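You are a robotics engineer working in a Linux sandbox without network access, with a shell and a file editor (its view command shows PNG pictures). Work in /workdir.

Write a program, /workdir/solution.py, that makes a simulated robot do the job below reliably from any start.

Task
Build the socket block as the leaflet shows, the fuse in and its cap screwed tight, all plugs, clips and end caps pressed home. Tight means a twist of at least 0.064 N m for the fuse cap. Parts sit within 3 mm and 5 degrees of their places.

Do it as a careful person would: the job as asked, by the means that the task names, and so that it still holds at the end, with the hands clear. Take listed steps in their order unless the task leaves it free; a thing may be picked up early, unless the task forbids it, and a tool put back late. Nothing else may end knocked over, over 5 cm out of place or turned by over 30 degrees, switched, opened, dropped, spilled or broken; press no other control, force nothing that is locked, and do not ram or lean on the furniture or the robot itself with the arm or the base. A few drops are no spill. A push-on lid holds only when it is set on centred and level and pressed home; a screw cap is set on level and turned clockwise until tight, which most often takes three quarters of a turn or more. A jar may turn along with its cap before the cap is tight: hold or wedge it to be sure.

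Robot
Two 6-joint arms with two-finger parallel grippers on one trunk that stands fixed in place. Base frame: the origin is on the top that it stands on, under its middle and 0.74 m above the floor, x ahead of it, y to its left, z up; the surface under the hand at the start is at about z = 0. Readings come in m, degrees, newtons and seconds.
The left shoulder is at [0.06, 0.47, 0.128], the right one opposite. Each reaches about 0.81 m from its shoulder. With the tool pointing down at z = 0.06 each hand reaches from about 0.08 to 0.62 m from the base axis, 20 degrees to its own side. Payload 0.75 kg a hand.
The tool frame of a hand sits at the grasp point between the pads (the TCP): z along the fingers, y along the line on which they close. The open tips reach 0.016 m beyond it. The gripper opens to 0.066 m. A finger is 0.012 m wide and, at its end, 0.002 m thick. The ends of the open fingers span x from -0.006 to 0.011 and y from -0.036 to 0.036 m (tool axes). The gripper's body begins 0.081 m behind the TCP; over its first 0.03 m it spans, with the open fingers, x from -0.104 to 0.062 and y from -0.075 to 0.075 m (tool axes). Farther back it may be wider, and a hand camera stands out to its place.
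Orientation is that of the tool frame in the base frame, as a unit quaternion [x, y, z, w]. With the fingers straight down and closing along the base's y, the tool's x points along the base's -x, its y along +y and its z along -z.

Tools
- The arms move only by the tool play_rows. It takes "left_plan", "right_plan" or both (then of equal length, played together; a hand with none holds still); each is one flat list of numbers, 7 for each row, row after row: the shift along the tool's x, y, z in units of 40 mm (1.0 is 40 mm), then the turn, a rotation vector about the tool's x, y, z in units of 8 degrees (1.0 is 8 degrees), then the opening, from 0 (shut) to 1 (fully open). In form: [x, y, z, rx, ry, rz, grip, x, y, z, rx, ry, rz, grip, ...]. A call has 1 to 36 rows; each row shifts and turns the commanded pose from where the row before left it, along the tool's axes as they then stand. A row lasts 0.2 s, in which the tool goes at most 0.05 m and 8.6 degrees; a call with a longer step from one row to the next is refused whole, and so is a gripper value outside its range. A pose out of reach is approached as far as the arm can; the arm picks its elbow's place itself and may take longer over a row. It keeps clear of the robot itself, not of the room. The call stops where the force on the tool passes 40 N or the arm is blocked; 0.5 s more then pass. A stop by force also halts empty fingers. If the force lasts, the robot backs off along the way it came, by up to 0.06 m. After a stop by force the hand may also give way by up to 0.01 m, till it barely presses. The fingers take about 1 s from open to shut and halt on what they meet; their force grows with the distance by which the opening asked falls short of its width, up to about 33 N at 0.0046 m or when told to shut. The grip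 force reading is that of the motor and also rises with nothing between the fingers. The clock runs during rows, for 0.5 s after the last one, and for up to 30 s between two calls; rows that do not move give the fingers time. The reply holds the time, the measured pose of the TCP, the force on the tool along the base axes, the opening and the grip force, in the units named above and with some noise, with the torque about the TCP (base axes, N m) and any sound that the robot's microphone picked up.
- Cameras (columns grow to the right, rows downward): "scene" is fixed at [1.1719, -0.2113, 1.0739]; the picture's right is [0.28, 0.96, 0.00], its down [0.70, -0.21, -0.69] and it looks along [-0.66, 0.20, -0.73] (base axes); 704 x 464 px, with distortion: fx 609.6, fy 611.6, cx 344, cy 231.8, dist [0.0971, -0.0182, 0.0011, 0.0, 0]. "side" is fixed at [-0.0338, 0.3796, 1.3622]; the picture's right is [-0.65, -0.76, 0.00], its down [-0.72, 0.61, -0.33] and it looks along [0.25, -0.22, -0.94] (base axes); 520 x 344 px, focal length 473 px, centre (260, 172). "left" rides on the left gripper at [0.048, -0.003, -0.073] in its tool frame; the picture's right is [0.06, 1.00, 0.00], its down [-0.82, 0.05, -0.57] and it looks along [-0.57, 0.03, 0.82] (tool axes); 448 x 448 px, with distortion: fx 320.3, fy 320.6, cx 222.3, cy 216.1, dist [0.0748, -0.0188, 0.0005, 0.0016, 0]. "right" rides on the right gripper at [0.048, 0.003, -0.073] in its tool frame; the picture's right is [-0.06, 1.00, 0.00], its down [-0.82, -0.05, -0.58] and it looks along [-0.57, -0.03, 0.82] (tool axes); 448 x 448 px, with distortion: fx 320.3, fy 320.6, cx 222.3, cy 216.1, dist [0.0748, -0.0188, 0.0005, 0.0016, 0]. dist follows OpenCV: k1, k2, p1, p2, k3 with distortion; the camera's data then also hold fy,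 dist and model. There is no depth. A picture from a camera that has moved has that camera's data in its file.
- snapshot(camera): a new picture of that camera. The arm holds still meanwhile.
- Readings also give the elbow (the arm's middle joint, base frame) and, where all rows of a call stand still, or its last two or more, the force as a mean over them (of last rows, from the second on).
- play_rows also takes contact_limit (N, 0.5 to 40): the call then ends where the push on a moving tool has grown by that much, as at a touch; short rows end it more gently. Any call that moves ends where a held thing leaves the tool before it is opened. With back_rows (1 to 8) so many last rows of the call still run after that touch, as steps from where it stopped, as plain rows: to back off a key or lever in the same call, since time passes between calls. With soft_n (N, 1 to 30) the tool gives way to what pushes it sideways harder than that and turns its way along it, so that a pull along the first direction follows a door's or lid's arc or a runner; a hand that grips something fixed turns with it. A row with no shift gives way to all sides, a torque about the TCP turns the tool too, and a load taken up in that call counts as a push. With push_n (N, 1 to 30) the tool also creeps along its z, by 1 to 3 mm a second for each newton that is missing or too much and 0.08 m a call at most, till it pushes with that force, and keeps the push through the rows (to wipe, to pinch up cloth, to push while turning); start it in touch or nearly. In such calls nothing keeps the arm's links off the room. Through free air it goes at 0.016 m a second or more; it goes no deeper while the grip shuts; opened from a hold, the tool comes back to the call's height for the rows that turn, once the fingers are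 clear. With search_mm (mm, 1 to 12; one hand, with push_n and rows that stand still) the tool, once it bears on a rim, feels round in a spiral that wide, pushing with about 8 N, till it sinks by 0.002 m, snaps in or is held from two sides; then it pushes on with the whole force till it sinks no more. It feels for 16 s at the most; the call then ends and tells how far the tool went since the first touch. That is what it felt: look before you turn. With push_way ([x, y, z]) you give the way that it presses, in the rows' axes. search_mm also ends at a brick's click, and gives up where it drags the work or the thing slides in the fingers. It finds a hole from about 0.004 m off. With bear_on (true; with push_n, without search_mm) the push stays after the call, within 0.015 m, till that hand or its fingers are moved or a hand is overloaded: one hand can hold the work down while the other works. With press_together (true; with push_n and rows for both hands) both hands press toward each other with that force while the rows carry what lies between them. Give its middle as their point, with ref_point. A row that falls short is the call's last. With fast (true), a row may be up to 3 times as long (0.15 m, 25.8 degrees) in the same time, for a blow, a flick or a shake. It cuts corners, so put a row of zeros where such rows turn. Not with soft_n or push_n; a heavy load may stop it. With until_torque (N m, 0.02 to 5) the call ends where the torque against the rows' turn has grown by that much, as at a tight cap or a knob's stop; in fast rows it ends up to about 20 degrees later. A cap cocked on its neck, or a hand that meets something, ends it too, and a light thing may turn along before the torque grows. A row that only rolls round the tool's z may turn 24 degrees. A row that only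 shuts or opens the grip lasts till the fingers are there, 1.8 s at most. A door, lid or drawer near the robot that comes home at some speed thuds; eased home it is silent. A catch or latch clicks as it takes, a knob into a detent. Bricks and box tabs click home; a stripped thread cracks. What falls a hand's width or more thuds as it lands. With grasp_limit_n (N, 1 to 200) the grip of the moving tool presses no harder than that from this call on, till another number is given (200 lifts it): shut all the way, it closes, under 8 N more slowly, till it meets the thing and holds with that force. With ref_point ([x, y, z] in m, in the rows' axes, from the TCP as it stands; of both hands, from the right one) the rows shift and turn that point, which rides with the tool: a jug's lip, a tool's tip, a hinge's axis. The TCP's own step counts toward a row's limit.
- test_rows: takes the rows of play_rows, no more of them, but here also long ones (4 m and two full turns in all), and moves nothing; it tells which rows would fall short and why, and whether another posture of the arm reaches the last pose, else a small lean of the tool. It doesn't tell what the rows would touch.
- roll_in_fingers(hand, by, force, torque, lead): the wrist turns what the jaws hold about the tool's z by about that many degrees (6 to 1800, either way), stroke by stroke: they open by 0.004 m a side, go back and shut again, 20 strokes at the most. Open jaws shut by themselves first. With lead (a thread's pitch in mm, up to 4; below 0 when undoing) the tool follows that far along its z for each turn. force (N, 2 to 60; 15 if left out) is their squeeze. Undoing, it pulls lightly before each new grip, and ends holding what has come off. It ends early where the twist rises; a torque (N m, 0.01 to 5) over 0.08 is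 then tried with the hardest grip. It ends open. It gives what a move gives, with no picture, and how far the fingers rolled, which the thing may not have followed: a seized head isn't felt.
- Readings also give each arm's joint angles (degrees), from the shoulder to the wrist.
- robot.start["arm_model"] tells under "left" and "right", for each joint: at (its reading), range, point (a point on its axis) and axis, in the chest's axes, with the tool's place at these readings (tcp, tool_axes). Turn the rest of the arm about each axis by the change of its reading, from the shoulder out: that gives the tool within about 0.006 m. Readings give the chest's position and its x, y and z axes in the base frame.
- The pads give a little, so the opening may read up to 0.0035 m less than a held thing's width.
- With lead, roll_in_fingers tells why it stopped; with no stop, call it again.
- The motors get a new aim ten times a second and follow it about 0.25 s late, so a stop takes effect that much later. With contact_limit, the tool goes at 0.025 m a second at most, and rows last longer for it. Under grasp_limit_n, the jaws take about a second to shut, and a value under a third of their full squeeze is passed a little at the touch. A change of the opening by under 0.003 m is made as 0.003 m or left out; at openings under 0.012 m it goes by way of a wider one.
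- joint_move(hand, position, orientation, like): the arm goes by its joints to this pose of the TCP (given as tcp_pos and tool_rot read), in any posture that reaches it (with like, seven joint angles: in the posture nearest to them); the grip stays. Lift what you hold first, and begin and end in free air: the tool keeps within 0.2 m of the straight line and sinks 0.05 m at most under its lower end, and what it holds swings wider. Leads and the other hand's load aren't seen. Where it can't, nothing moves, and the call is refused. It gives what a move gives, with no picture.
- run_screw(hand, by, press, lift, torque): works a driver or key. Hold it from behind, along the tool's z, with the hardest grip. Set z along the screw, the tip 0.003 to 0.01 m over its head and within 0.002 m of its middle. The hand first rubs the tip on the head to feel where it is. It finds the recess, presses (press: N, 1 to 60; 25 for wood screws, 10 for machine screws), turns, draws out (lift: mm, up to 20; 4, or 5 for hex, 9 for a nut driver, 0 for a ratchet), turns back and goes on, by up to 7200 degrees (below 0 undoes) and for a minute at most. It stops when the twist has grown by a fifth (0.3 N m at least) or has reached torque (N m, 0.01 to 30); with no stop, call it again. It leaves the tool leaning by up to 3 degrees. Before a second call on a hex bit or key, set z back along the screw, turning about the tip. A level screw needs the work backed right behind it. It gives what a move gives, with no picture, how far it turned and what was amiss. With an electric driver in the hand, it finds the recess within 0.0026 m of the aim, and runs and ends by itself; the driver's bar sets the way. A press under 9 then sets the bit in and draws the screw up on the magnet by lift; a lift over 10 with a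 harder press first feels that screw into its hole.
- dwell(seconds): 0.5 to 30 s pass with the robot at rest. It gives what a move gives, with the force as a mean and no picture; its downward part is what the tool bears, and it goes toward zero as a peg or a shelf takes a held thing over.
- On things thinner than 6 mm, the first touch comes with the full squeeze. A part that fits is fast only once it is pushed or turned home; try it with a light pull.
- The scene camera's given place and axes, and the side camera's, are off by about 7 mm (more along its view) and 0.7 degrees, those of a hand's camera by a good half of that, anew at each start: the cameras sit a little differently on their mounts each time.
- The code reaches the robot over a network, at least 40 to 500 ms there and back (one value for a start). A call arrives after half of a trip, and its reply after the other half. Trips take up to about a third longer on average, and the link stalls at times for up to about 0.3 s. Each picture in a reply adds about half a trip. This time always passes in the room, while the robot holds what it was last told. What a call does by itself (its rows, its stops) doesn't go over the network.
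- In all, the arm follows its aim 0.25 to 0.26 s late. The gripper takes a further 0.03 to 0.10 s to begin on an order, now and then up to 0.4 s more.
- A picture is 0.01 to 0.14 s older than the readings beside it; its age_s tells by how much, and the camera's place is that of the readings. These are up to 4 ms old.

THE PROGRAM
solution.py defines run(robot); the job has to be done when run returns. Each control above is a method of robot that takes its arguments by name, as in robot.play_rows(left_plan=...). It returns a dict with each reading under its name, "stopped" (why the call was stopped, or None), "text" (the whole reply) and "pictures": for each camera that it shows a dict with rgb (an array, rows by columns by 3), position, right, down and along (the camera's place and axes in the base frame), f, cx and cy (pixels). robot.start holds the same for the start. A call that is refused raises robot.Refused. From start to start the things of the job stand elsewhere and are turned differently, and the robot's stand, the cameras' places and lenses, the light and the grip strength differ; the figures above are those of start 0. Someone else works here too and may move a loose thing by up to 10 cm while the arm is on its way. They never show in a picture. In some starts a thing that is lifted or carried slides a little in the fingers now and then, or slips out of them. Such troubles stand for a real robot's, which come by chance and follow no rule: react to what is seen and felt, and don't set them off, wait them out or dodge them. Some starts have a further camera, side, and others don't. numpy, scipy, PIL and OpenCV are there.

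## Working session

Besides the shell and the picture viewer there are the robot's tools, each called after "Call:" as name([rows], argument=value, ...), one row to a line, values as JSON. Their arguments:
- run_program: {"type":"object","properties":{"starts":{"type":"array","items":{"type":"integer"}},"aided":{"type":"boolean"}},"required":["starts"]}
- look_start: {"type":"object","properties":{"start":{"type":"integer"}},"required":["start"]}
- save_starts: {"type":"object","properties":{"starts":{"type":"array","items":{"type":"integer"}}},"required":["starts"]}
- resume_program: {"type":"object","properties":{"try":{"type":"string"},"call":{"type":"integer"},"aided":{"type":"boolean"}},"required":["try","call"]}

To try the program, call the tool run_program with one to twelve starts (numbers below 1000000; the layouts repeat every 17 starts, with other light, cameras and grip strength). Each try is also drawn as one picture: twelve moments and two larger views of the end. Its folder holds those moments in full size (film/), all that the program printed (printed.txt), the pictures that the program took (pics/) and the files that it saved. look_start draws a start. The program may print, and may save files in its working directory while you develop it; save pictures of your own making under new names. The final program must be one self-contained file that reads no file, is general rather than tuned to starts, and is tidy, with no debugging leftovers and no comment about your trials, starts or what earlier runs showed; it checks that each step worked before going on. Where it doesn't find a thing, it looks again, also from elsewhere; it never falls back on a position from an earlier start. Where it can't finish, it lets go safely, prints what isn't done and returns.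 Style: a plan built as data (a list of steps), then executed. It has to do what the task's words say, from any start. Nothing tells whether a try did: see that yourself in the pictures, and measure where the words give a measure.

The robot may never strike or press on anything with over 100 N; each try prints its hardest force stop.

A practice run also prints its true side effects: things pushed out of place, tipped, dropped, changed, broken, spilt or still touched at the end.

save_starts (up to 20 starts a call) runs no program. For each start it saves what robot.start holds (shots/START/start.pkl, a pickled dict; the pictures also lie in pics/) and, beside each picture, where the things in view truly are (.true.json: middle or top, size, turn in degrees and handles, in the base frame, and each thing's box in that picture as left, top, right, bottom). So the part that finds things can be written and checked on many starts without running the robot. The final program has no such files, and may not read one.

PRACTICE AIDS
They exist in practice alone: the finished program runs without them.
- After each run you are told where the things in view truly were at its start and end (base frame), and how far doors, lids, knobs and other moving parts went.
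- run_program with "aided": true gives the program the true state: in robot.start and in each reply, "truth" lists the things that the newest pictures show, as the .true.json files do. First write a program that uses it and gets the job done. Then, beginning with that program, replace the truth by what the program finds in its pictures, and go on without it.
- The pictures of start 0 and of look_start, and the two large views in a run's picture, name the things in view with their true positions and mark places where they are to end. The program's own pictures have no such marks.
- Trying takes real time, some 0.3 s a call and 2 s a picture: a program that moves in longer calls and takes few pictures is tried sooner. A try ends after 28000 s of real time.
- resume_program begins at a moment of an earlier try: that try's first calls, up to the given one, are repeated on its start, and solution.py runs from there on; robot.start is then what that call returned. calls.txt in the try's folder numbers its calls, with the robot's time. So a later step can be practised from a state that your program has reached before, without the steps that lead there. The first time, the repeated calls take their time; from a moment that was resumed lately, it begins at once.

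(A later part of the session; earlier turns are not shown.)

```bash
cd /workdir; cat src/j_hands.py
```

```text
# ---------------------------------------------------------------- handling parts

SNUG = spread(0.8, 0.8, 0.5, 0.7, 0.7, 1.2)
HELD, SLID = spread(1.2, 0.6, 1.0, 0.4, 1.2, 0.4), spread(4, 0.6, 4, 0.5, 8, 0.5)
# Where a fit of a grasp starts: its spread, its penalty, and its shifts and its pitch in the tool's frame.
GRIP_GUESSES = [(HELD, 0, x, 0, 0) for x in (0, 2, -2)] + [(SLID, 4, *start) for start in (
    (0, 0, 0), (4, 0, 0), (-4, 0, 0), (0, 5, 0), (0, -4, 0), (0, 0, 12), (0, 0, -12))]


class Hands(Cell):
    """Finds, takes, passes and leaves parts."""

    def watcher(self, point):
        return self.arms[int(point[1] < self.calibration.base[1, 3])]

    def circle(self, point, distance, asides):
        """Yields a growing list of pictures of a place, taken from these sides."""
        arm = self.watcher(point)
        self.park(arm.partner)
        bearing = heading(apply(self.calibration.base, arm.chain.shoulder) - point)
        views = []
        for aside in asides:
            view = self.look(arm, point, distance, bearing + aside)
            if view is not None:
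                views.append(self.develop(self.locate(view)))
                yield views

    def look_round(self, point, distance, asides):
        views = list(self.circle(point, distance, asides))
        return views[-1] if views else []

    def evidence(self, part, views):
        """What the pictures say of a part, and what may hide it."""
        known = self.bodies([part])
        return [Evidence(view, part.kind.colour, known) for view in views], [*known, (BOARD, np.eye(4)), (RAIL, self.rail)]

    def confirm(self, part):
        """Looks closely at where a loose part should be; returns whether it is there."""
        found = None
        for views in self.circle(part.T[:3, 3], 190, (-50, 50, 150, -130)):
            if len(views) > 1:
                evidences, blockers = self.evidence(part, views)
                found = identify(part.kind, part.T, evidences, blockers, np.minimum(part.leads, 1.3 * SURE))
                if found.quality < 1.9:
                    other = search(part.kind, views, self.bodies([part]))
                    found = other if other and other.quality > found.quality + 0.1 else found
                log("confirm", part.name, gap(found.T, part.T), found)
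                if found.quality < 1.2 or found.quality > 1.9 and is_sure(found.leads):
                    break
        shots("confirm", views, [(part.kind.shape, found.T)])
        if found is None or found.quality < 1.45:
            return False
        part.T, part.leads = found.T, found.leads
        return True

    def observe(self, part):
        """Brings the pose of a loose part up to date, and searches for it if it is gone."""
        if part.T is not None:
            if self.confirm(part):
                return
            part.lose(part.T)
        if part.last is not None:
            views = self.look_round(part.last * (1, 1, 0), 330, (-70, 70, 180))
            found = search(part.kind, views, self.bodies())
            log("wide look", part.name, found)
            part.T = found.T if found and found.quality > 1.3 else None
            if part.T is not None and self.confirm(part):
                return
        self.find_loose()
        if part.T is None or not self.confirm(part):
            raise Trouble(f"the {part.name} is nowhere to be seen")

    def find_loose(self):
        loose = [part for part in self.parts if not part.placed and part.name != "fuse"]
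        for part in loose:
            part.T, part.leads = None, 0 * part.leads
        self.find_all(loose, self.survey())

    def carry(self, arm, T):
        """Takes the part in the hand to a pose through free air."""
        self.travel(arm, arm.solve(T @ arm.held.grasp))

    def fit_in_hand(self, part, P, tool, views):
        """The merit and the node of the best pose near P for a part between the fingers of the tool."""
        pad, into_world = apply(tool, (PAD_MIDDLE, 0, 8)), np.kron(np.eye(2), tool[:3, :3])
        blockers, rated = self.bodies([part]), []
        for cov, penalty, x, z, pitch in GRIP_GUESSES:
            start = tool @ moved(inv(tool) @ P, np.array([x, 0, z, 0, pitch, 0]))
            node = Node(start, carried(into_world @ cov @ into_world.T, pad, P[:3, 3]), P)
            fit([(view, Node(view.pose), part.kind.shape, node) for view in views], (10, 7, 4, 2) if penalty else (6, 4, 3, 2), blockers)
            error = gap(node.T, P)
            merit = node.support - 0.4 * node.expected - 0.5 * error @ node.info @ error - penalty
            if part.kind.mark is not None:
                merit += 60 * sum(mark_contrast(part.kind, node.T, view, blockers) for view in views)
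            rated.append((merit, node))
        return max(rated, key=lambda pair: pair[0])

    def inspect(self, arm, views, exact=False):
        """Fits the grasp to pictures, the first from the hand's own camera, trying each way round that is still in doubt.

        Unless it is to be exact, a grasp is only changed where the part has clearly slid.
        """
        part, kind = arm.held, arm.held.kind
        tool = views[0].pose @ inv(arm.mount)
        P, width = tool @ inv(part.grasp), width_of(kind, part.grasp)
        fits = []
        for R, lead in zip(kind.lookalikes, part.leads):
            if abs(width_of(kind, R.T @ part.grasp[:3, :3]) - width) > 1.5:
                fits.append((-np.inf, None))
            else:
                fits.append(self.fit_in_hand(part, P @ pose(R), tool, views) if lead < SURE else fits[0])
        best, part.leads = weigh(kind, np.array([merit for merit, _ in fits]) - part.leads)
        node = fits[best][1]
        change = gap(node.T, P)
        if exact or max(norm(change[:3]), norm(change[3:])) > 3:
            part.grasp = inv(node.T) @ (arm.tool if exact else tool)
        log("inspect", len(views), part.name, gap(inv(tool) @ node.T, inv(tool) @ P), f"share {node.share:.2f} of {node.expected:.0f}", f"lead {np.min(part.leads[1:], initial=99):.0f}", f"width {arm.width:.1f}", *[v.node for v in views])
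        shots("inspect", views, [(kind.shape, node.T)])

    def watch(self, arm):
        """Pictures of the part in this hand from its own camera and, where it finds a place, from the other."""
        other, shape, P = arm.partner, arm.held.kind.shape, arm.load
        own = unit(P[:3, 3] - (arm.tool @ arm.mount)[:3, 3])
        blockers, rated = [(shape, P), (Hand(arm.width), arm.tool), *self.bodies([arm.held])], []
        for distance in (190, 260, 330):
            for q in self.sights(other, P[:3, 3] - 10 * EZ, distance, (10, 22, 34, 46, 58))[0]:
                eye = (other.place(q) @ other.mount)[:3, 3]
                points, weight, _ = shape.facing(apply(inv(P), eye))
                shown = weight @ ~hidden(apply(P, points), eye, blockers) / weight.sum()
                rated.append((0.5 * posture_cost(q) + 3 * (own @ unit(P[:3, 3] - eye)) ** 2 - 4 * shown + distance / 100, q))
        side = self.look_from(other, [q for _, q in sorted(rated, key=lambda pair: pair[0])])
        sides = [] if side is None else [self.develop(self.locate(side))]
        return [self.glance(arm), *sides]

    def glance(self, arm):
        return self.develop(self.locate(arm.snap()))

    def sweep_for(self, arm, part, T, width):
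        """How far beyond the part's sides the fingers had best open at this pose of the tool."""
        solids = self.obstacles(arm, [part])
        for sweep in (7.0, 5.5, 4.0, 3.2):
            if room_of(T[None], np.array([width]), sweep, solids, False)[0] > 0.45 * sweep:
                return min(sweep, (OPEN - width) / 2)
        return NARROW

    def close_on(self, arm, part, P, grasp, sweep):
        """Slips the open fingers over a part at pose P and shuts them; returns the grasp."""
        T, width = P @ grasp, width_of(part.kind, grasp)
        body = apply(inv(grasp), part.kind.skin)
        mouth = T @ shift(z=min(body[np.abs(body[:, 0] - PAD_MIDDLE) < 12, 2].min() - TIP - 3, -6))
        arm.follow(arm.line(mouth, 20))
        if arm.settle(mouth, min(0.3 * sweep, 1.0), slack=1 + 2 * np.abs(T[:3, 2])):
            arm.follow(arm.line(T, 8))
            arm.settle(T, 1.0, 3)
        error = gap(T, arm.tool)
        log("at grasp", part.name, error, "sweep", sweep, f"width {arm.width:.1f}")
        if norm(error[:3]) < 3.5:
            arm.grip(0, grasp_limit_n=12 if part.name == "fuse" else 200)
            log("closed", f"{arm.width:.1f} of {width:.1f}", gap(T, arm.tool))
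            if -3.5 < arm.width - width < 1.5:
                return pinched(part.kind, inv(P) @ arm.tool)
            arm.grip(width + 2 * sweep)
        part.failures.append(grasp)
        self.withdraw(arm)
        raise Trouble(f"the {arm.hand} hand did not get the {part.name}")

    def withdraw(self, arm, distance=45):
        arm.follow(arm.line(arm.tool @ shift(z=-distance), 12))

    def take(self, arm, part, grasp):
        """Shuts the fingers on a resting part."""
        self.park(arm.partner)
        T, width = part.T @ grasp, width_of(part.kind, grasp)
        sweep = self.sweep_for(arm, part, T, width)
        arm.opening = max(width + 2 * sweep, 12.5)
        self.travel(arm, next(q for q in (arm.solve(T @ shift(z=-back)) for back in (55, 45, 35, 0)) if not np.isnan(q).any()), 2)
        view = self.glance(arm)
        found = Sighting(part.kind, part.T, *self.evidence(part, [view]), cov=SNUG)
        log("before grasp", part.name, gap(found.T, part.T), found, view.node)
        shots("before", [view], [(part.kind.shape, found.T)])
        if found.quality < 1.0 and found.node.expected > 12:
            raise Trouble(f"the {part.name} is no longer where it was")
        part.grasp = self.close_on(arm, part, found.T, grasp, sweep)
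        part.last, part.T, arm.held = part.T[:3, 3], None, part

    def pick(self, arm, part, grasp):
        self.take(arm, part, grasp)
        for rise in (max(25, 75 - apply(arm.load, part.kind.skin)[:, 2].min()), part.kind.tip + 22):
            if not np.isnan(arm.solve(shift(z=rise) @ arm.tool)).any():
                break
        arm.follow(arm.line(shift(z=rise) @ arm.tool, 10), 1)
        self.inspect(arm, [self.glance(arm)])

    def release(self, arm):
        """Opens the fingers and draws them off the part."""
        part = arm.held
        part.T = arm.load
        arm.grip(arm.width + 1 + 2 * self.sweep_for(arm, part, arm.tool, width_of(part.kind, part.grasp)))
        arm.held = None
        self.withdraw(arm)

    def lower(self, arm, T, height=12):
        """Sets the part in the hand down at a pose."""
        self.carry(arm, shift(z=height + 18) @ T)
        self.inspect(arm, [self.glance(arm)])
        T = T @ arm.held.grasp
        arm.follow(arm.line(shift(z=2.5) @ T, 12))
        arm.settle(shift(z=2.5) @ T, 0.6, slack=(1, 1, 2.5))
        for force in (0, 2, 4):
            if force == 0 or gap(arm.tool, T)[2] > 0.5:
                arm.follow(arm.line(shift(z=-0.5) @ T), force=-force * EZ)
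        log("lowered", arm.held.name, gap(arm.tool, T))

    def put(self, arm, T):
        part = arm.held
        self.park(arm.partner)
        self.lower(arm, T)
        self.release(arm)
        flat = resting(part.kind, part.T)
        part.T = part.T if flat is None else flat

    def meet(self, holder, place, T):
        """Brings the held part to a place in the air, and the other tool to the pose T in the part's frame."""
        other = holder.partner
        self.park(other)
        self.carry(holder, place)
        self.inspect(holder, [self.glance(holder)])
        self.travel(other, other.solve(holder.load @ T), 2)
        return self.glance(other)

    def hand_over(self, giver, grasp, place):
        taker, part = giver.partner, giver.held
        width = width_of(part.kind, grasp)
        taker.opening = min(width + 2 * (NARROW + 2), OPEN)
        view = self.meet(giver, place, grasp @ shift(z=-60))
        expected = giver.load
        tries = [Node(shift(*offset) @ expected, spread(2, 2, 2, 1.2, 1.2, 1.2), expected) for offset in (np.zeros(3), *3 * view.pose[:3, :2].T, *-3 * view.pose[:3, :2].T)]
        for node in tries:
            fit([(view, Node(view.pose), part.kind.shape, node)], (6, 4, 3, 2))
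        seen = max(tries, key=lambda n: n.support - 0.4 * n.expected - norm(gap(n.T, expected)[:3]))
        log("hand over", part.name, gap(seen.T, expected), f"share {seen.share:.2f} of {seen.expected:.0f}", view.node, [round(float(n.share), 2) for n in tries])
        shots("pass", [view], [(part.kind.shape, seen.T)])
        correction = inv(expected) @ seen.T if seen.share > 0.45 else np.eye(4)
        self.close_on(taker, part, expected @ correction, grasp, NARROW + 2)
        grasp = pinched(part.kind, inv(giver.load @ correction) @ taker.tool)
        giver.grip(giver.width + 1 + 2 * (NARROW + 1))
        part.grasp, giver.held, taker.held = grasp, None, part
        self.withdraw(giver, 55)
        self.park(giver)
        self.inspect(taker, [self.glance(taker)])

    def holder(self, part):
        return next((arm for arm in self.arms if arm.held is part), None)

    def set_aside(self, arm):
        """Puts the part in the hand down as it hangs, on a free place of the table."""
        part, solids = arm.held, self.obstacles()
        self.park(arm.partner)
        height = arm.load[2, 3] - apply(arm.load, part.kind.skin)[:, 2].min()
        places = np.array([pose(rot(EZ, yaw) @ arm.load[:3, :3], (x, y, height + level + 1)) for x, level in ((-160, 0), (-78, BOARD_TOP))
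                           for y in range(-300, 301, 50) for yaw in range(0, 360, 30)])
        q = arm.solve(places @ part.grasp)
        cost = posture_cost(q) + posture_cost(arm.solve(shift(z=30) @ places @ part.grasp)) + np.abs(places[:, 1, 3]) / 150
        cost += 0.2 * np.maximum(40 - clearance(places[:, :3, 3] + 30 * EZ, solids, 40), 0)
        for k in np.argsort(cost)[:60]:
            if np.isfinite(cost[k]) and self.room(arm, q[k], solids) > 0.5:
                self.lower(arm, places[k])
                self.release(arm)
                part.lose(part.T)
                return
        raise Trouble(f"no place to put the {part.name} down")

    def fetch(self, part, goals, needs, later=None):
        """Gets the part into a hand in which it can go to one of the goals; returns that arm and that goal."""
        for _ in range(9):
            if self.holder(part) is None:
                self.observe(part)
            cost, moves = Planner(self, part, goals, needs, later).plan()
            log("plan", part.name, f"{cost:.1f}", [(what, arm.hand, round(angle_between((T @ G)[:3, 2], -EZ))) for what, arm, G, T in moves])
            if not moves and self.holder(part):
                self.set_aside(self.holder(part))
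                continue
            if not moves:
                raise Trouble(f"no way to take the {part.name} to its place")
            what, arm, grasp, T = moves[0]
            if what == "fit":
                self.park(arm.partner)
                return arm, T
            if what == "pick":
                self.pick(arm, part, grasp)
            elif what == "put":
                self.put(arm, T)
            else:
                self.hand_over(arm, grasp, T)
        raise Trouble(f"the {part.name} does not come to lie right in a hand")
```

```bash
cd /workdir; cat src/f_arm.py src/h_cell.py
```

```text
# ---------------------------------------------------------------- one arm

OPEN = 66.0


def read_pose(reply, hand):
    return pose(Rotation.from_quat(reply[hand + "_tool_rot"]).as_matrix(), 1000 * np.array(reply[hand + "_tcp_pos"], float))


class Arm:
    """Drives one arm in joint space, against the play that friction gives each joint."""
    PLAY = np.array([0.12, 0.7, 0.4, 0.13, 0.2, 0.13])
    PLAY_PER_LOAD = np.array([0, 0.05, 0, 0, 0, 0])
    SAG, SAG_PER_LOAD = np.array([0, 1.0, 0, 0, 0, 0]), np.array([0, -0.22, 0, 0, 0, 0])
    STIFFNESS = np.array([0.75, 4.6, 3.96, 0.175, 0.65, 0.18])
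    WAIST = 76.2

    def __init__(self, robot, hand, calibration):
        start = robot.start
        self.robot, self.hand, self.calibration = robot, hand, calibration
        self.index, self.side = HANDS.index(hand), 1 if hand == "left" else -1
        self.chain = Chain(start["arm_model"][hand], pose(np.array(start["chest axes"], float).T,
                                                          1000 * np.array(start["chest position"], float)))
        self.limits = self.chain.limits + (6, -6)
        self.limits[0], self.limits[2, 0], self.limits[4, 0] = (2 - self.WAIST, self.WAIST - 2), 14, 14
        self.sounds, self.partner = collections.Counter(), None
        self.note(start)
        self.command, self.opening = self.reading, OPEN
        self.centre, self.slack = np.zeros(6), self.PLAY
        view = View(start["pictures"][hand])
        self.given_mount = inv(self.reading) @ view.read
        self.mount = find_mount(view, self.given_mount, self.width).T
        self.held = None
        self.parked = self.adrift = False

    def take(self, reply):
        self.note(reply)
        self.partner.note(reply)

    def note(self, reply):
        self.reply = reply
        self.sounds.update(re.findall("snap|pop|crack", str(reply.get("heard"))))
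        self.reading = read_pose(reply, self.hand)
        self.q = self.chain.inverse(self.reading)
        self.width = 1000 * reply[self.hand + "_width"]

    @property
    def tool(self):
        return self.place(self.q)

    @property
    def load(self):
        """The pose of the part in the hand."""
        return self.tool @ inv(self.held.grasp)

    def place(self, q):
        return self.calibration.place(self, q)

    def solve(self, T):
        """The joint readings for a true pose of the tool; NaN where the arm cannot take it."""
        q = self.calibration.solve(self, T)
        inside = ((q > self.limits[:, 0]) & (q < self.limits[:, 1])).all(-1) & self.chain.allows(q)
        return np.where(inside[..., None], q, np.nan)

    def offset(self, q, way):
        """How far the joints' aim must lie from q for them to get there going this way."""
        loads = self.chain.loads(q)
        return self.centre + self.SAG + self.SAG_PER_LOAD * loads + way * (self.slack + self.PLAY_PER_LOAD * np.abs(loads))

    def send(self, commands, **options):
        """Plays commanded poses, one row each; returns why the robot stopped, or None."""
        rows, poses, last = [], [], self.command
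        for T in commands:
            step = gap(T, last)
            count = max(1, int(np.ceil(max(norm(step[:3]) / 48, norm(step[3:]) / 8.3))))
            for goal in [moved(last, step * (k + 1) / count) for k in range(count)]:
                local = inv(last) @ goal
                rows.append([*local[:3, 3] / 40, *logv(local) / 8, self.opening / OPEN])
                poses.append(goal)
                last = goal
        for k in range(0, len(rows), 36):
            plan = [float(v) for row in rows[k:k + 36] for v in row]
            self.take(self.robot.play_rows(**{self.hand + "_plan": plan}, **options))
            self.command = poses[k:k + 36][-1]
            stopped = self.reply["stopped"] or next((key for key in self.reply if "out of reach" in key), None)
            if stopped:
                log("STOPPED", self.hand, stopped)
                self.lose_aim()
            self.check_hold("left the tool" in str(stopped))
            self.partner.check_hold()
            if stopped:
                return stopped
        return None

    def check_hold(self, gone=False):
        """Raises if a part has left the shut fingers."""
        part = self.held
        if part is not None and self.opening == 0 and (gone or self.width < 0.55 * 2 * part.kind.half.min()):
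            part.lose(self.load)
            self.held = None
            raise Slip(f"the {part.name} slipped out of the {self.hand} hand")

    def lose_aim(self):
        """Notes that the robot may have changed the aims of both arms by itself."""
        for arm in (self, self.partner):
            arm.command, arm.adrift, arm.centre = arm.reading, True, np.zeros(6)

    def regain_aim(self):
        """Tells the robot its aim outright; for free air only."""
        T = self.chain.forward(self.q + self.offset(self.q, 0))[0]
        with contextlib.suppress(self.robot.Refused):
            self.take(self.robot.joint_move(hand=self.hand, position=(T[:3, 3] / 1000).tolist(), like=self.reply[self.hand + "_joint angles"],
                                            orientation=Rotation.from_matrix(T[:3, :3]).as_quat().tolist()))
            self.command, self.adrift = T, False

    def follow(self, path, still=0, force=None, against_play=1):
        """Takes the joints along a path, pressing with a force in newtons if one is given.

        against_play tells which joints are helped over their friction. After a move through free air the
        joints' offsets are measured anew.
        """
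        commands, anchor = [], self.q
        for q in path:
            anchor = np.clip(anchor, q - 0.12, q + 0.12)
            way = against_play * (q - anchor) / 0.12
            aim = q + self.offset(q, way) + (0 if force is None else self.lead(q, force))
            aim[0] = np.clip(aim[0], -self.WAIST, self.WAIST)
            commands.append(self.chain.forward(aim)[0])
        self.parked = False
        stopped = self.send(commands + commands[-1:] * still)
        note(way=way, force=force, goal=path[-1])
        if force is None and not stopped:
            error = np.clip(path[-1] - self.q, -1, 1)
            self.centre = np.clip(0.95 * self.centre + 0.6 * error, -1.3, 1.3)
            self.slack = np.clip(self.slack + 0.06 * way * error, 0.5 * self.PLAY, 2 * self.PLAY)
        return stopped

    def lead(self, q, force):
        """How far the joints' aim must lie ahead of them for the tool to press with this force."""
        local = self.calibration.base[:3, :3].T @ force
        return np.degrees(self.chain.jacobian(q)[:3].T @ local) / 1000 / self.STIFFNESS

    def grip(self, opening, **options):
        self.opening = float(np.clip(opening, 12.5, OPEN)) if opening else 0.0
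        self.send([self.command], **options)

    def spaced(self, stops, pace=40.0, twist=8.0):
        """Joint angles along straight joint moves through the stops, at most pace apart."""
        path = []
        for a, b in zip(stops, stops[1:]):
            T = self.chain.forward(np.linspace(a, b, 7))[0]
            steps = np.array([gap(B, A) for A, B in zip(T, T[1:])])
            count = 6 * max(np.linalg.norm(steps[:, :3], axis=1).max() / pace, np.linalg.norm(steps[:, 3:], axis=1).max() / twist)
            path += list(np.linspace(a, b, int(count) + 2)[1:])

    def line(self, T, pace=10.0):
        """Joint angles along a straight move of the tool, as far as the arm reaches."""
        start = self.tool
        step = gap(T, start)
        count = int(max(norm(step[:3]) / pace, norm(step[3:]) / 5)) + 1
        path = self.calibration.solve(self, np.array([moved(start, step * (k + 1) / count) for k in range(count)]))
        path = path[np.cumsum(~(path[:, 2] > 8)) == 0]
        return path if len(path) else np.array([self.q])

    def settle(self, T, tolerance=0.6, tries=5, slack=(1, 1, 1)):
        """Brings the tool onto T by small corrections, unless something holds it back; slack widens the tolerance by axis."""
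        before = np.inf
        for k in range(tries):
            error = gap(T, self.tool)
            if max(norm(error[:3] / slack), 0.5 * norm(error[3:])) < tolerance * (1 + 0.15 * k):
                break
            if k > 1 and norm(error[:3]) > max(2.5, 0.8 * before) and error[:3] @ last[:3] > 0.8 * before ** 2:
                log("  BLOCKED", self.hand, error, self.reply[self.hand + "_ft_force"])
                self.centre = np.zeros(6)
                self.relax()
                return False
            before, last = norm(error[:3]), error
            self.follow(self.line(T, 40))
        return True

    def relax(self):
        self.follow([self.q], force=np.zeros(3))

    def solids(self, q=None):
        """The gripper and the forearm as obstacles."""
        q = self.q if q is None else q
        T = self.place(q)
        base = self.calibration.frames(self.calibration.state[self.index])[0]
        points = apply(base, self.chain.forward(q)[1])
        out = [solid.at(T) for solid in make_gripper(round(self.width))]
        for a, b in ((points[1], points[2]), (points[2], points[4])):
            out.append(Solid(corners((-45, -45, -40), (45, 45, norm(b - a) + 30))).at(pose(axes(b - a, np.cross(EZ, b - a)), a)))
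        return out

    def snap(self):
        """A picture from the hand camera, with the fingers masked, and the joint readings that go with it."""
        reply = self.robot.snapshot(camera=self.hand)
        view = View(reply["pictures"][self.hand])
        view.blockers = [] if self.partner.parked else [(Hand(self.partner.width), self.partner.tool)]
        view.arm, view.q, view.opening = self, self.chain.inverse(view.read @ inv(self.given_mount)), self.width
        view.mask_fingers(self.mount, self.width)
        self.q = view.q
        return view


# ---------------------------------------------------------------- the work cell: seeing and moving

# Where the left camera looks (x, y) and which way it faces; the right one mirrors that.
SURVEY = ((180, 420, 150), (120, 180, 120), (-120, 180, 90), (0, 180, 60), (-60, 300, 0), (-120, 90, 0), (0, 420, -60),
          (180, 420, -90), (-120, 420, -90), (60, 150, -90), (120, 300, -180))
RAIL_PLAY = np.array([1.6, 1.4, 0.6])


@functools.lru_cache(maxsize=None)
def gripper_skin(width, sweep=0.0):
    """Points on the gripper, and the room that each needs beyond the fingertips'."""
    solids = make_gripper(width, sweep)
    spacings = (4, 13, 4, 13, 22, 18, 40)
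    skins = [solid.skin(spacing) for solid, spacing in zip(solids, spacings)]
    return np.concatenate(skins), np.concatenate([np.full(len(s), min(0.4 * (d - 4), 7)) for s, d in zip(skins, spacings)])


class Part:
    """One part of the kit: T is its pose where it rests, grasp the tool's pose in its frame while it is held.

    leads tells how strongly the pictures so far speak against each other way round that it might lie.
    """

    def __init__(self, name):
        self.name, self.kind = name, KINDS[name]
        self.T = self.grasp = self.last = self.carrier = None
        self.placed = self.snapped = self.fast = False
        self.leads = np.zeros(len(self.kind.lookalikes))
        self.failures = []

    @property
    def body(self):
        return self.kind.shape, self.T

    def solids(self):
        return [solid.at(self.T) for solid in self.kind.shape.solids]

    def lose(self, T):
        """Notes that the part was last at T and is no longer known to be anywhere."""
        self.last, self.T, self.leads = T[:3, 3], None, 0 * self.leads
        self.placed = self.snapped = self.fast = False


class Cell:
    """Both arms, and what is known of the table."""

    def __init__(self, robot):
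        self.robot = robot
        self.calibration = Calibration(find_base(View(robot.start["pictures"]["scene"])))
        self.arms = [Arm(robot, hand, self.calibration) for hand in HANDS]
        self.arms[0].partner, self.arms[1].partner = self.arms[::-1]
        self.rail = np.eye(4)
        self.parts = []
        self.white = dict.fromkeys(HANDS)
        self.clutter = make_surroundings() + [solid.at(self.calibration.base) for solid in make_robot_feet()]

    def resting(self, but=()):
        return [part for part in self.parts if part.T is not None and part not in but]

    def obstacles(self, arm=None, but=()):
        """All that stands on the table, and the other arm if one is named."""
        solids = BOARD.solids + [solid.at(self.rail) for solid in RAIL.solids] + self.clutter
        return sum((part.solids() for part in self.resting(but)), solids + (arm.partner.solids() if arm else []))

    def bodies(self, but=()):
        """The parts, at rest or in a hand, as (shape, pose)."""
        held = [(arm.held.kind.shape, arm.load) for arm in self.arms if arm.held is not None and arm.held not in but]
        return [part.body for part in self.resting(but)] + held

    def room(self, arm, path, solids):
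        """The clearance of the hand and its load at each of the joint angles."""
        points, pad = gripper_skin(round(max(arm.width, arm.opening)))
        if arm.held is not None:
            load = apply(inv(arm.held.grasp), arm.held.kind.skin)
            points, pad = np.r_[points, load], np.r_[pad, np.zeros(len(load))]
        return np.where(arm.chain.allows(path), (clearance(apply(arm.place(path), points), solids) - pad).min(-1), -1)

    def detours(self, arm, tools, many):
        """Yields stops to go by between two poses of the tool, the plainest first."""
        yield []
        for lift in (25, 60, 110, 170):
            a, b = (arm.solve(shift(z=tools[:, 2, 3].max() + lift - T[2, 3]) @ T) for T in tools)
            yield from ([a], [b], [a, b])
        (a, b), rest = arm.solve(tools @ shift(z=-60)), self.rest(arm)
        yield from ([a], [b], [a, b], [rest], [a, rest], [rest, b], [a, rest, b])
        for steps in np.random.default_rng(0).uniform((-90, -90, 0), (90, 90, 150), (150 * many, 2, 3)):
            yield [arm.solve(shift(*step) @ T @ shift(z=-25)) for step, T in zip(steps, tools)]

    def route(self, arm, goal, margin=14, many=False):
        """Stops of a free way from the arm's joints to the goal's, or None."""
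        solids = self.obstacles(arm)
        ends = np.array([arm.q, goal])
        tools = arm.place(ends)
        wanted = np.minimum(self.room(arm, ends, solids) - 1, margin)
        for vias in self.detours(arm, tools, many):
            stops = [arm.q, *vias, goal]
            if not np.isnan(stops).any():
                path = arm.spaced(stops, 16, 7)
                away = np.linalg.norm(arm.place(path)[:, None, :3, 3] - tools[:, :3, 3], axis=2)
                if (self.room(arm, path, solids) > np.minimum((wanted + 0.15 * away).min(1), margin)).all():
                    return stops
        return None

    def travel(self, arm, goal, still=1):
        """Takes an arm to joint angles through free air; the other arm makes way if it can."""
        if np.isnan(goal).any():
            raise Trouble(f"the {arm.hand} arm does not reach")
        for _ in range(2):
            if arm.adrift:
                arm.regain_aim()
            stops, other = self.route(arm, goal), arm.partner
            if stops is None and not other.parked and other.held is None and self.route(other, self.rest(other)):
                self.park(other)
                stops = self.route(arm, goal)
            stops = stops or self.route(arm, goal, 14, True) or self.route(arm, goal, 5, True)
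            if stops is None:
                raise Trouble(f"no free way for the {arm.hand} arm")
            if arm.follow(arm.spaced(stops), still):
                raise Trouble(f"the {arm.hand} arm met something")
            if np.abs(arm.q - goal).max() < 4:
                return
            log("ADRIFT", arm.hand, arm.q - goal)
            arm.adrift, arm.centre = True, np.zeros(6)
        raise Trouble(f"the {arm.hand} arm does not get where it is sent")

    def rest(self, arm):
        return np.array([-22.0 * arm.side, -88, 80, 0, 98, 0])

    def park(self, arm):
        if not arm.parked:
            self.travel(arm, self.rest(arm), 0)
            arm.parked = True

    def register(self, view, guess=None, wide=False):
        """Fits the picture's camera to the board and the rail, from what the readings lead one to expect."""
        node, H = self.calibration.camera(view.arm, view.q)
        blockers = self.bodies()
        if wide:
            guess = find_camera(view, node.T, node.cov, [(BOARD, np.eye(4)), (RAIL, self.rail)], blockers).T
        node.T = node.T if guess is None else guess
        node.rail = Node(self.rail, spread(0.4, 0.4, 0.01, 0.01, 0.01, 0.12))
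        fit([(view, node, BOARD, Node(np.eye(4))), (view, node, RAIL, node.rail)], (6, 4, 3, 2), blockers)
        error = gap(node.T, node.prior)
        node.surprise = float(np.sqrt(error @ node.info @ error))
        node.trusted = node.support > 25 and node.share > 0.45 and node.surprise < 6
        return node, H

    def recapture(self, view):
        """Registers a picture on the guess that the board has been pushed; None if that does not explain it."""
        cov = self.calibration.cov.copy()
        self.calibration.loosen(8, 1.0)
        node, H = self.register(view, wide=True)
        log("recapture", node, gap(node.T, node.prior))
        if node.trusted and node.share > 0.6:
            return node, H
        self.calibration.cov = cov
        return None

    def locate(self, view, guess=None):
        """Sets the picture's camera pose, and learns from it."""
        node, H = self.register(view)
        if guess is not None:
            node = max(node, self.register(view, guess)[0], key=lambda n: n.support * n.trusted)
        elif node.expected > 150 and not node.trusted:
            node, H = self.recapture(view) or (node, H)
        if node.trusted:
            self.calibration.learn(node, H)
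        if node.trusted and guess is None and node.rail.share > 0.5:
            x, y, yaw = np.clip(gap(node.rail.T, np.eye(4))[[0, 1, 5]], -RAIL_PLAY, RAIL_PLAY)
            self.rail = shift(x, y) @ turn(EZ, yaw)
        view.node, view.pose = node, node.T if node.trusted else node.prior
        return view

    def develop(self, view):
        self.white[view.arm.hand] = paint(view, self.rail, self.clutter, self.white[view.arm.hand])
        return view

    def calibrate(self, views):
        """Finds the arms' errors from pictures of which no camera pose is known yet, the clearest first."""
        found = [(view, self.register(view, wide=True)[0]) for view in views]
        found.sort(key=lambda pair: -pair[1].share * min(pair[1].support, 300))
        for view, node in found:
            self.locate(view, node.T)
        for _ in range(2):
            self.calibration.forget()
            for view, _ in found:
                self.locate(view, view.pose)

    def sights(self, arm, point, distance, leans):
        """Joint angles that show the point above the fingertips, with the ways that the camera faces and the tool's leans."""
        ray = apply(arm.mount, distance * unit(np.array([0, -0.28, 1])))
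        bearings, leans = np.array(list(itertools.product(range(-180, 180, 10), leans))).T
        T = np.tile(np.eye(4), (len(leans), 1, 1))
        T[:, :3, :3] = spins(2, bearings) @ spins(1, -leans) @ DOWN
        T[:, :3, 3] = point - T[:, :3, :3] @ ray
        q = arm.solve(T)
        reached = ~np.isnan(q).any(1)
        return q[reached], bearings[reached], leans[reached]

    def look_from(self, arm, choices):
        """A picture from the first of these joint angles that is free, or None."""
        solids = self.obstacles(arm)
        for q in itertools.islice((q for q in choices if self.room(arm, q, solids) > 14), 25):
            if self.route(arm, q) is not None:
                self.travel(arm, q, 2)
                return arm.snap()
        return None

    def look(self, arm, point, distance, bearing, lean=0):
        arm.opening = OPEN
        q, bearings, leans = self.sights(arm, np.asarray(point, float), distance, (0, 15, -15, 30, 45))
        return self.look_from(arm, q[np.argsort(np.abs(wrap(bearings - bearing)) + 3 * np.abs(leans - lean))])

    def survey(self):
        """Pictures of the whole table from both hands."""
        views = []
        for arm in self.arms:
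            self.park(arm.partner)
            views += filter(None, [self.look(arm, (x, y * arm.side, BOARD_TOP), 340, bearing * arm.side, -15) for x, y, bearing in SURVEY])
            self.park(arm)
        self.calibrate(views)
        return [self.develop(view) for view in views]

    def find_all(self, parts, views):
        for part in parts:
            found = search(part.kind, views, self.bodies())
            part.T = found.T if found and found.quality > 1.3 else None
        for part in parts:
            if part.T is not None:
                known = self.bodies([part])
                evidences = clearest([Evidence(view, part.kind.colour, known) for view in views], part.T[:3, 3], norm(part.kind.half), 8)
                part.T = identify(part.kind, part.T, evidences, [*known, (BOARD, np.eye(4))]).T
```

```bash
cd /workdir; cat src/i_grasp.py; cat dev.py x_b.py 2>/dev/null || cat tmp/dev.py tmp/x_b.py
```

```text
# ---------------------------------------------------------------- grasps and regrasps

TIP, PAD_MIDDLE = 16.0, 3.0
NARROW, SHALLOW = 2.5, 6.5
# The tool's tilt that costs as much as half a hand-over, and the elbow's bend below which a pose costs more.
Needs = collections.namedtuple("Needs", "lean bend")
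CASUAL = Needs(60, 0)


def room_of(tools, widths, sweep, solids, table=True):
    """The clearance of the gripper at each of the poses."""
    out = np.empty(len(tools))
    for width in np.unique(widths):
        points, pad = gripper_skin(float(width), min(sweep, (OPEN - width) / 2))
        chosen = widths == width
        out[chosen] = (clearance(apply(tools[chosen], points), solids, 12, table) - pad).min(-1)
    return out


@functools.lru_cache(maxsize=None)
def grasps_of(kind):
    """The ways to hold a kind of part: the tool's poses in its frame, the widths, and the costs."""
    rows = []
    for k in kind.jaws:
        i, j = (k + 1) % 3, (k + 2) % 3
        middle, width = kind.span(k)
        for angle, flip in itertools.product(range(0, 360, 15), (1, -1)):
            along = np.cos(np.radians(angle)) * np.eye(3)[i] + np.sin(np.radians(angle)) * np.eye(3)[j]
            R = axes(along, flip * np.eye(3)[k])
            length, breadth = (1 / np.abs(R[:, n] / kind.half).max() for n in (2, 0))
            square = angle % 90 == 0
            depths = {length + 3, length + 6} if k == 2 else {min(d, max(2 * length - 3.5, length + 2)) for d in (10, 17, 25)[:3 - kind.stands]}
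            depths |= {SHALLOW} if square and k < 2 and length > 12 else set()
            for depth, aside in itertools.product(depths, (0, breadth - 5.5, 5.5 - breadth) if square and breadth > 8.5 and k < 2 else (0,)):
                place = middle + (depth - length - TIP) * along + (aside - PAD_MIDDLE) * R[:, 0]
                cost = 0.1 * max(0, 17 - depth) + 0.04 * abs(aside) + 0.2 * (not square) + 0.15 * max(0, width / 2 - 25)
                cost += (k == 2) + 3 * (depth == SHALLOW and length > 12)
                rows += [(turn(EZ, spin) @ pose(R, place), width, cost) for spin in (range(0, 180, 30) if kind.is_round else (0,))]
    T, width, cost = (np.array(column) for column in zip(*rows))
    keep = room_of(T, width + 1.2, 0.0, kind.shape.solids, False) > 0.3
    return T[keep], width[keep], cost[keep]


def pinched(kind, grasp):
    """The nearest grasp in which the part lies flat and in the middle between the fingers."""
    P = inv(grasp)
    if kind.is_round:
        P = P @ turn(EZ, heading(P[1, :3]))
    k = np.abs(P[1, :3]).argmax()
    normal = P[:3, k] * np.sign(P[1, k])
    R, middle = rotv(unit(np.cross(normal, EY)) * angle_between(normal, EY)) @ P[:3, :3], kind.span(k)[0]
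    return inv(pose(R, apply(P, middle) * (1, 0, 1) - R @ middle))


def width_of(kind, grasp):
    return kind.span(np.abs(grasp[:3, 1]).argmax())[1]


def posture_cost(q):
    """Grows towards the stretched arm, the straight wrist and the ends of the rolls; infinite out of reach."""
    cost = (np.maximum(35 - q[..., 2], 0) / 20) ** 2 + (np.maximum(40 - q[..., 4], 0) / 20) ** 2
    return np.nan_to_num(cost + (q[..., 3] / 110) ** 2 + (q[..., 5] / 200) ** 4, nan=np.inf)


def strain(q, needs):
    """The cost of working with a stretched arm."""
    return (np.nan_to_num(np.maximum(needs.bend - q[..., 2], 0)) / 7) ** 2


@functools.lru_cache(maxsize=None)
def meeting_places():
    turns = Rotation.random(2500, random_state=0).as_matrix()
    return np.array([pose(R, (260 + 40 * (k % 3), 50 * (k // 3 % 3 - 1), 190 + 50 * (k // 9 % 2))) for k, R in enumerate(turns)])


def meeting(cell, holder, grasp, approach):
    """A pose in the air for a held part at which the other arm can take these poses in the part's frame."""
    places, other = cell.calibration.base @ meeting_places(), holder.partner
    own, others = holder.solve(places @ grasp), [other.solve(places @ T) for T in approach]
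    cost = posture_cost(own) + posture_cost(holder.solve(places @ grasp @ shift(z=-50))) + sum(posture_cost(q) for q in others)
    solids = cell.obstacles()
    for k in np.argsort(cost)[:25]:
        if np.isfinite(cost[k]) and all(np.abs(q[k] - others[0][k]).max() < 60 for q in others):
            tools = places[k] @ np.array([grasp, *approach])
            links = holder.solids(own[k])[-2:]
            if (room_of(tools, np.full(len(tools), OPEN), 0.0, solids) > 4.9).all() and \
                    (room_of(tools[1:], np.full(len(approach), OPEN), 0.0, links) > 4.9).all():
                return places[k]
    return None


class Planner:
    """Finds the cheapest chain of grasps that takes a part from where it is to one of the goal poses.

    A station is a pose at which a hand takes or leaves the part. A hold is an arm and a grasp. Stations and
    hand-overs start with hopeful costs and are checked for collisions only once a chain uses them.
    """
    RELAY, HANDOVER = 3.0, 4.0

    def __init__(self, cell, part, goals, needs, later=None):
        self.cell, self.part, self.later = cell, part, later
        self.T, self.width, self.cost = grasps_of(part.kind)
        self.holder = cell.holder(part)
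        if self.holder:
            self.T, self.cost = np.r_[self.T, [part.grasp]], np.r_[self.cost, 0]
            self.width = np.r_[self.width, width_of(part.kind, part.grasp)]
        for failed in part.failures:
            self.cost = self.cost + 1.5 * (np.linalg.norm(self.T[:, :3, 1:3] - failed[:3, 1:3], axis=(1, 2)) < 0.2)
        self.solids = cell.obstacles(but=[part])
        relays = self.relays()
        self.stations = np.array([*goals, *relays] + ([] if self.holder else [part.T]))
        self.goals, self.rests = slice(len(goals)), slice(len(goals), len(goals) + len(relays))
        self.costs = np.array([self.hope(T, needs if k < len(goals) else CASUAL) for k, T in enumerate(self.stations)])
        self.checked = np.zeros(len(self.stations), bool)
        abreast, facing = (self.T[:, :3, k] @ self.T[:, :3, k].T for k in (1, 2))
        self.passes = np.where(facing < 0.3, self.HANDOVER + 0.8 * facing ** 2 + 0.6 * abreast ** 2 + self.cost[:, None] + self.cost, np.inf)
        self.passes = np.array([self.passes, self.passes], np.float32)
        self.compared = np.zeros(len(self.T), bool)

    def relays(self):
        """Poses on the table between the arms in which the part lies still."""
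        kind, base = self.part.kind, self.cell.calibration.base
        ups = [EZ] if kind.stands else [EZ, -EZ] if kind.is_round else [EX, -EX, EY, -EY, -EZ]
        found = []
        for up, (x, level), aside in itertools.product(ups, ((-74, BOARD_TOP), (-155, 0)), (0, -45, 45)):
            height = np.abs(up) @ kind.half
            if height < 1.9 * np.sort(kind.half * (1 - np.abs(up)))[1]:
                poses = np.array([pose(rot(EZ, yaw) @ axes(up, (1, 1, 1) if kind.is_round else np.roll(up, 1)).T,
                                       (x, base[1, 3] + aside, level + height)) for yaw in range(0, 1 if kind.is_round else 360, 30)])
                room = clearance(apply(poses, kind.skin), self.solids[1:], table=False).min(-1)
                if not (aside and any(norm(T[:3, 3] - (x, base[1, 3], level + height)) < 1 for T in found)):
                    found += list(poses[room > 4])
        return found

    def hope(self, T, needs):
        """The cost of each hold at a station if nothing is in the way."""
        tools = T @ self.T
        tilt = np.degrees(np.arccos(np.clip(-tools[:, 2, 2], -1, 1)))
        hull = np.concatenate([solid.points for solid in make_gripper(20.0)])
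        open_ = np.flatnonzero((tilt < 62) & (apply(tools, hull)[..., 2].min(1) > 0.5))
        costs = np.full((2, len(tools)), np.inf, np.float32)
        tools = tools[open_]
        off_centre = np.linalg.norm(apply(tools, [(PAD_MIDDLE, 0, 8)])[:, 0, :2] - T[:2, 3], axis=1)
        for arm in self.cell.arms:
            q = arm.solve(np.array([tools, shift(z=self.part.kind.tip + 25) @ tools, tools @ shift(z=-35)]))
            jump = np.where(np.abs(q - q[0]).max((0, 2)) < 45, 0, np.inf)
            unfit = strain(q[0], needs) + 2 * (tilt[open_] / needs.lean) ** 2 + 2 * off_centre / needs.lean
            costs[arm.index, open_] = posture_cost(q).max(0) + jump + self.cost[open_] + unfit
        return costs

    def check(self, k):
        open_ = np.flatnonzero(np.isfinite(self.costs[k]).any(0))
        room = room_of(self.stations[k] @ self.T[open_], self.width[open_], NARROW, self.solids)
        if self.later is not None and k < self.goals.stop:
            room = np.minimum(room, room_of(self.later @ self.T[open_], self.width[open_], NARROW, self.solids) - 3.5)
        self.costs[k][:, open_] += np.select([room > 0.3, room > -1.5], [0.8 * np.maximum(3 - room, 0), 10 - 4 * room], np.inf)
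        self.checked[k] = True

    def compare(self, g):
        """Checks which grasps leave room for the fingers of this one."""
        open_ = np.flatnonzero(np.isfinite(self.passes[:, g]).any(0) & ~self.compared)
        if len(open_):
            hand = make_gripper(self.width[g], min(NARROW + 1, (OPEN - self.width[g]) / 2))
            room = room_of(inv(self.T[g]) @ self.T[open_], self.width[open_], NARROW + 1, hand, False)
            extra = np.where(room > 2.0, 0.7 * np.maximum(5.5 - room, 0), np.inf)
            self.passes[:, g, open_] += extra
            self.passes[:, open_, g] += extra
        self.compared[g] = True

    def chain(self):
        """The cheapest chain at the costs known so far: its cost, and its moves as (what, arm, grasp, station or grasp)."""
        levels, rests = [self.costs[self.goals].min(0)], self.costs[self.rests]
        for _ in range(3):
            onward = (rests + levels[-1]).min((1, 2), initial=np.inf)
            by_table = (rests + onward[:, None, None]).min(0, initial=np.inf) + self.RELAY
            levels.append(np.minimum.reduce([levels[-1], by_table, (self.passes + levels[-1][::-1, None, :]).min(2)]))
        if self.holder:
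            a, g = self.holder.index, len(self.T) - 1
            total, moves = levels[-1][a, g], []
        else:
            a, g = np.unravel_index((self.costs[-1] + levels[-1]).argmin(), levels[-1].shape)
            total, moves = self.costs[-1, a, g] + levels[-1][a, g], [("pick", a, g, len(self.stations) - 1)]
        for n in (2, 1, 0):
            if np.isfinite(total) and levels[n + 1][a, g] < levels[n][a, g]:
                passing = self.passes[a, g] + levels[n][1 - a]
                if passing.min() <= levels[n + 1][a, g]:
                    moves.append(("pass", a, g, passing.argmin()))
                    a, g = 1 - a, passing.argmin()
                else:
                    r = self.rests.start + (rests[:, a, g] + (rests + levels[n]).min((1, 2))).argmin()
                    moves.append(("put", a, g, r))
                    a, g = np.unravel_index((self.costs[r] + levels[n]).argmin(), levels[n].shape)
                    moves.append(("pick", a, g, r))
        return total, moves + [("fit", a, g, self.costs[self.goals, a, g].argmin())]

    def direct(self):
        """The cost, the arm and the grasp of the best single hold from where the part rests to the first goal."""
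        for k in (0, len(self.stations) - 1):
            self.check(k)
        costs = self.costs[0] + self.costs[-1]
        a, g = np.unravel_index(costs.argmin(), costs.shape)
        return costs[a, g], self.cell.arms[a], self.T[g]

    def plan(self):
        """The cost and the moves, each as (what, arm, the grasp taken or kept, the part's pose); no moves if none works."""
        if not self.holder:
            self.check(len(self.stations) - 1)
        for _ in range(600):
            total, moves = self.chain()
            if not np.isfinite(total):
                break
            stations = {k for what, _, _, k in moves if what != "pass" and not self.checked[k]}
            pairs = [(g, k) for what, _, g, k in moves if what == "pass" and not (self.compared[g] or self.compared[k])]
            for k in stations:
                self.check(k)
            for g, k in pairs:
                self.compare(g if moves[0][2] == g else k)
            if stations or pairs:
                continue
            out = []
            for what, a, g, k in moves:
                arm = self.cell.arms[a]
                place = meeting(self.cell, arm, self.T[g], [self.T[k], self.T[k] @ shift(z=-60)]) if what == "pass" else self.stations[k]
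                if place is None:
                    self.passes[a, g, k] = np.inf
                    break
                out.append((what, arm, self.T[k if what == "pass" else g], place))
            else:
                return total, out
        return np.inf, []
# ---- development helpers (not part of the final program)
import pickle,time,os,sys,io
np.set_printoptions(precision=2,suppress=True,linewidth=170)
LOG=open('log.txt','w'); CALLS=[0]; TRACE=[]
def log(*a): print(f'[{CALLS[0]}]',*a,file=LOG,flush=True)
class Spy:
    def __init__(s,r): s.r=r; s.start=r.start; s.Refused=r.Refused
    def __getattr__(s,n):
        f=getattr(s.r,n)
        def g(**k):
            CALLS[0]+=1; out=f(**k); s.last=out
            return out
        return g
_take=Arm.take
def take(self,reply):
    _take(self,reply)
    if reply.get('heard'): log('HEARD',reply['heard'])
    TRACE.append(dict(call=CALLS[0],hand=self.hand,q=self.q,t=reply['time'],F=reply[self.hand+'_ft_force'],M=reply[self.hand+'_moment'],w=self.width,g=reply[self.hand+'_gripper_force'],stopped=reply.get('stopped')))
Arm.take=take
_send=Arm.send
def send(self,commands,**k):
    out=_send(self,commands,**k); TRACE[-1]['cmd']=self.chain.inverse(self.command); return out
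Arm.send=send
class P(pickle.Pickler):
    def persistent_id(s,o):
        if isinstance(o,Spy): return 'robot'
        if isinstance(o,Kind): return [k for k,v in KINDS.items() if v is o][0]
    def reducer_override(s,o):
        if isinstance(o,type) and globals().get(o.__name__) is o and o.__module__==Arm.__module__: return eval,('__import__("builtins").GL["%s"]'%o.__name__,)
        return NotImplemented
import builtins; builtins.GL=globals()
def save(obj,name):
    with open(name+'.pkl','wb') as f: P(f).dump((CALLS[0],obj))
    log('saved',name)
def load(path,robot):
    u=pickle.Unpickler(open(path,'rb')); u.persistent_load=lambda i: robot if i=='robot' else KINDS[i]
    CALLS[0],obj=u.load(); return obj

N=[0]
def note(**k): TRACE[-1].update(k)
def shots(name,views,bodies=()):
    for view in views:
        im=cv2.resize(np.uint8(255*(np.clip(view.image,0,255)/255)**0.7)[:,:,::-1],None,fx=1.5,fy=1.5)
        for sh,T in bodies:
            for p in Trace(view,view.pose,sh,T).pixels: cv2.circle(im,tuple(int(x) for x in np.round(((p+0.5)*1.5-0.5)*4)),4,(0,255,0),-1,cv2.LINE_AA,2)
        cv2.imwrite(f'v{CALLS[0]:04d}_{N[0]%10}_{name}.jpg',im); N[0]+=1
Sighting.__repr__=lambda s:f'<fill {s.fill:.2f} edges {s.edges:.2f}/{s.node.expected:.0f} q {s.quality:.2f} lead {np.min(getattr(s,"leads",[0,0])[1:],initial=99):.0f}>'
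Node.__repr__=lambda s:f'<cam {s.share:.2f}/{s.expected:.0f} {"ok" if getattr(s,"trusted",0) else "UNTRUSTED"} {getattr(s,"surprise",0):.1f}>'
def guarded(f):
    def run(robot):
        import traceback
        try: f(Spy(robot))
        except BaseException: log(traceback.format_exc()); raise
        finally: pickle.dump(TRACE,open('trace.pkl','wb')); log('end; robot time',TRACE[-1]['t'] if TRACE else 0,'cpu',round(time.process_time()))
    return run

def truth(job,*names):
    for t in job.robot.last.get('truth') or []:
        if any(n==t.get('name') for n in names): log('   TRUTH',{k:v for k,v in t.items() if k not in ('box','size','size_m')})
def steps(job,ks):
    import traceback
    done=[]
    for k in ks:
        step=PLAN[k]
        log('=== step',k,step.part,'t',TRACE[-1]['t'],time.strftime('%H:%M:%S'))
        try:
            trouble=job.perform(step)
            if not trouble: done.append(step); job.mend(done)
        except Exception:
            log(traceback.format_exc()); trouble='crash'
        save(job,f's{k}')
        if trouble:
            log('FAILED',step.part,trouble)
            if step.action=='slide': break
            try:
                job.recover()
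                for a in job.arms:
                    if a.held: job.set_aside(a)
            except Exception:
                log(traceback.format_exc()); break
    return done
def begin(robot):
    job=Job(robot); log('base',job.calibration.base[:3,3]); job.find_loose()
    for p in job.parts: log('found',p.name,None if p.T is None else p.T[:3,3])
    save(job,'s_'); return job
@guarded
def run(robot):
    job=begin(robot)
    done=steps(job,range(len(PLAN)))
    log('=== review')
    for step in done:
        if step.action in ('press','screw'):
            trouble=job.perform(step)
            if trouble: log('FAILED review',step.part,trouble)
    for a in job.arms: job.park(a)
    log('=== END',len(done),dict(job.arms[0].sounds))
    print('done',len(done),'of',len(PLAN),dict(job.arms[0].sounds))
```

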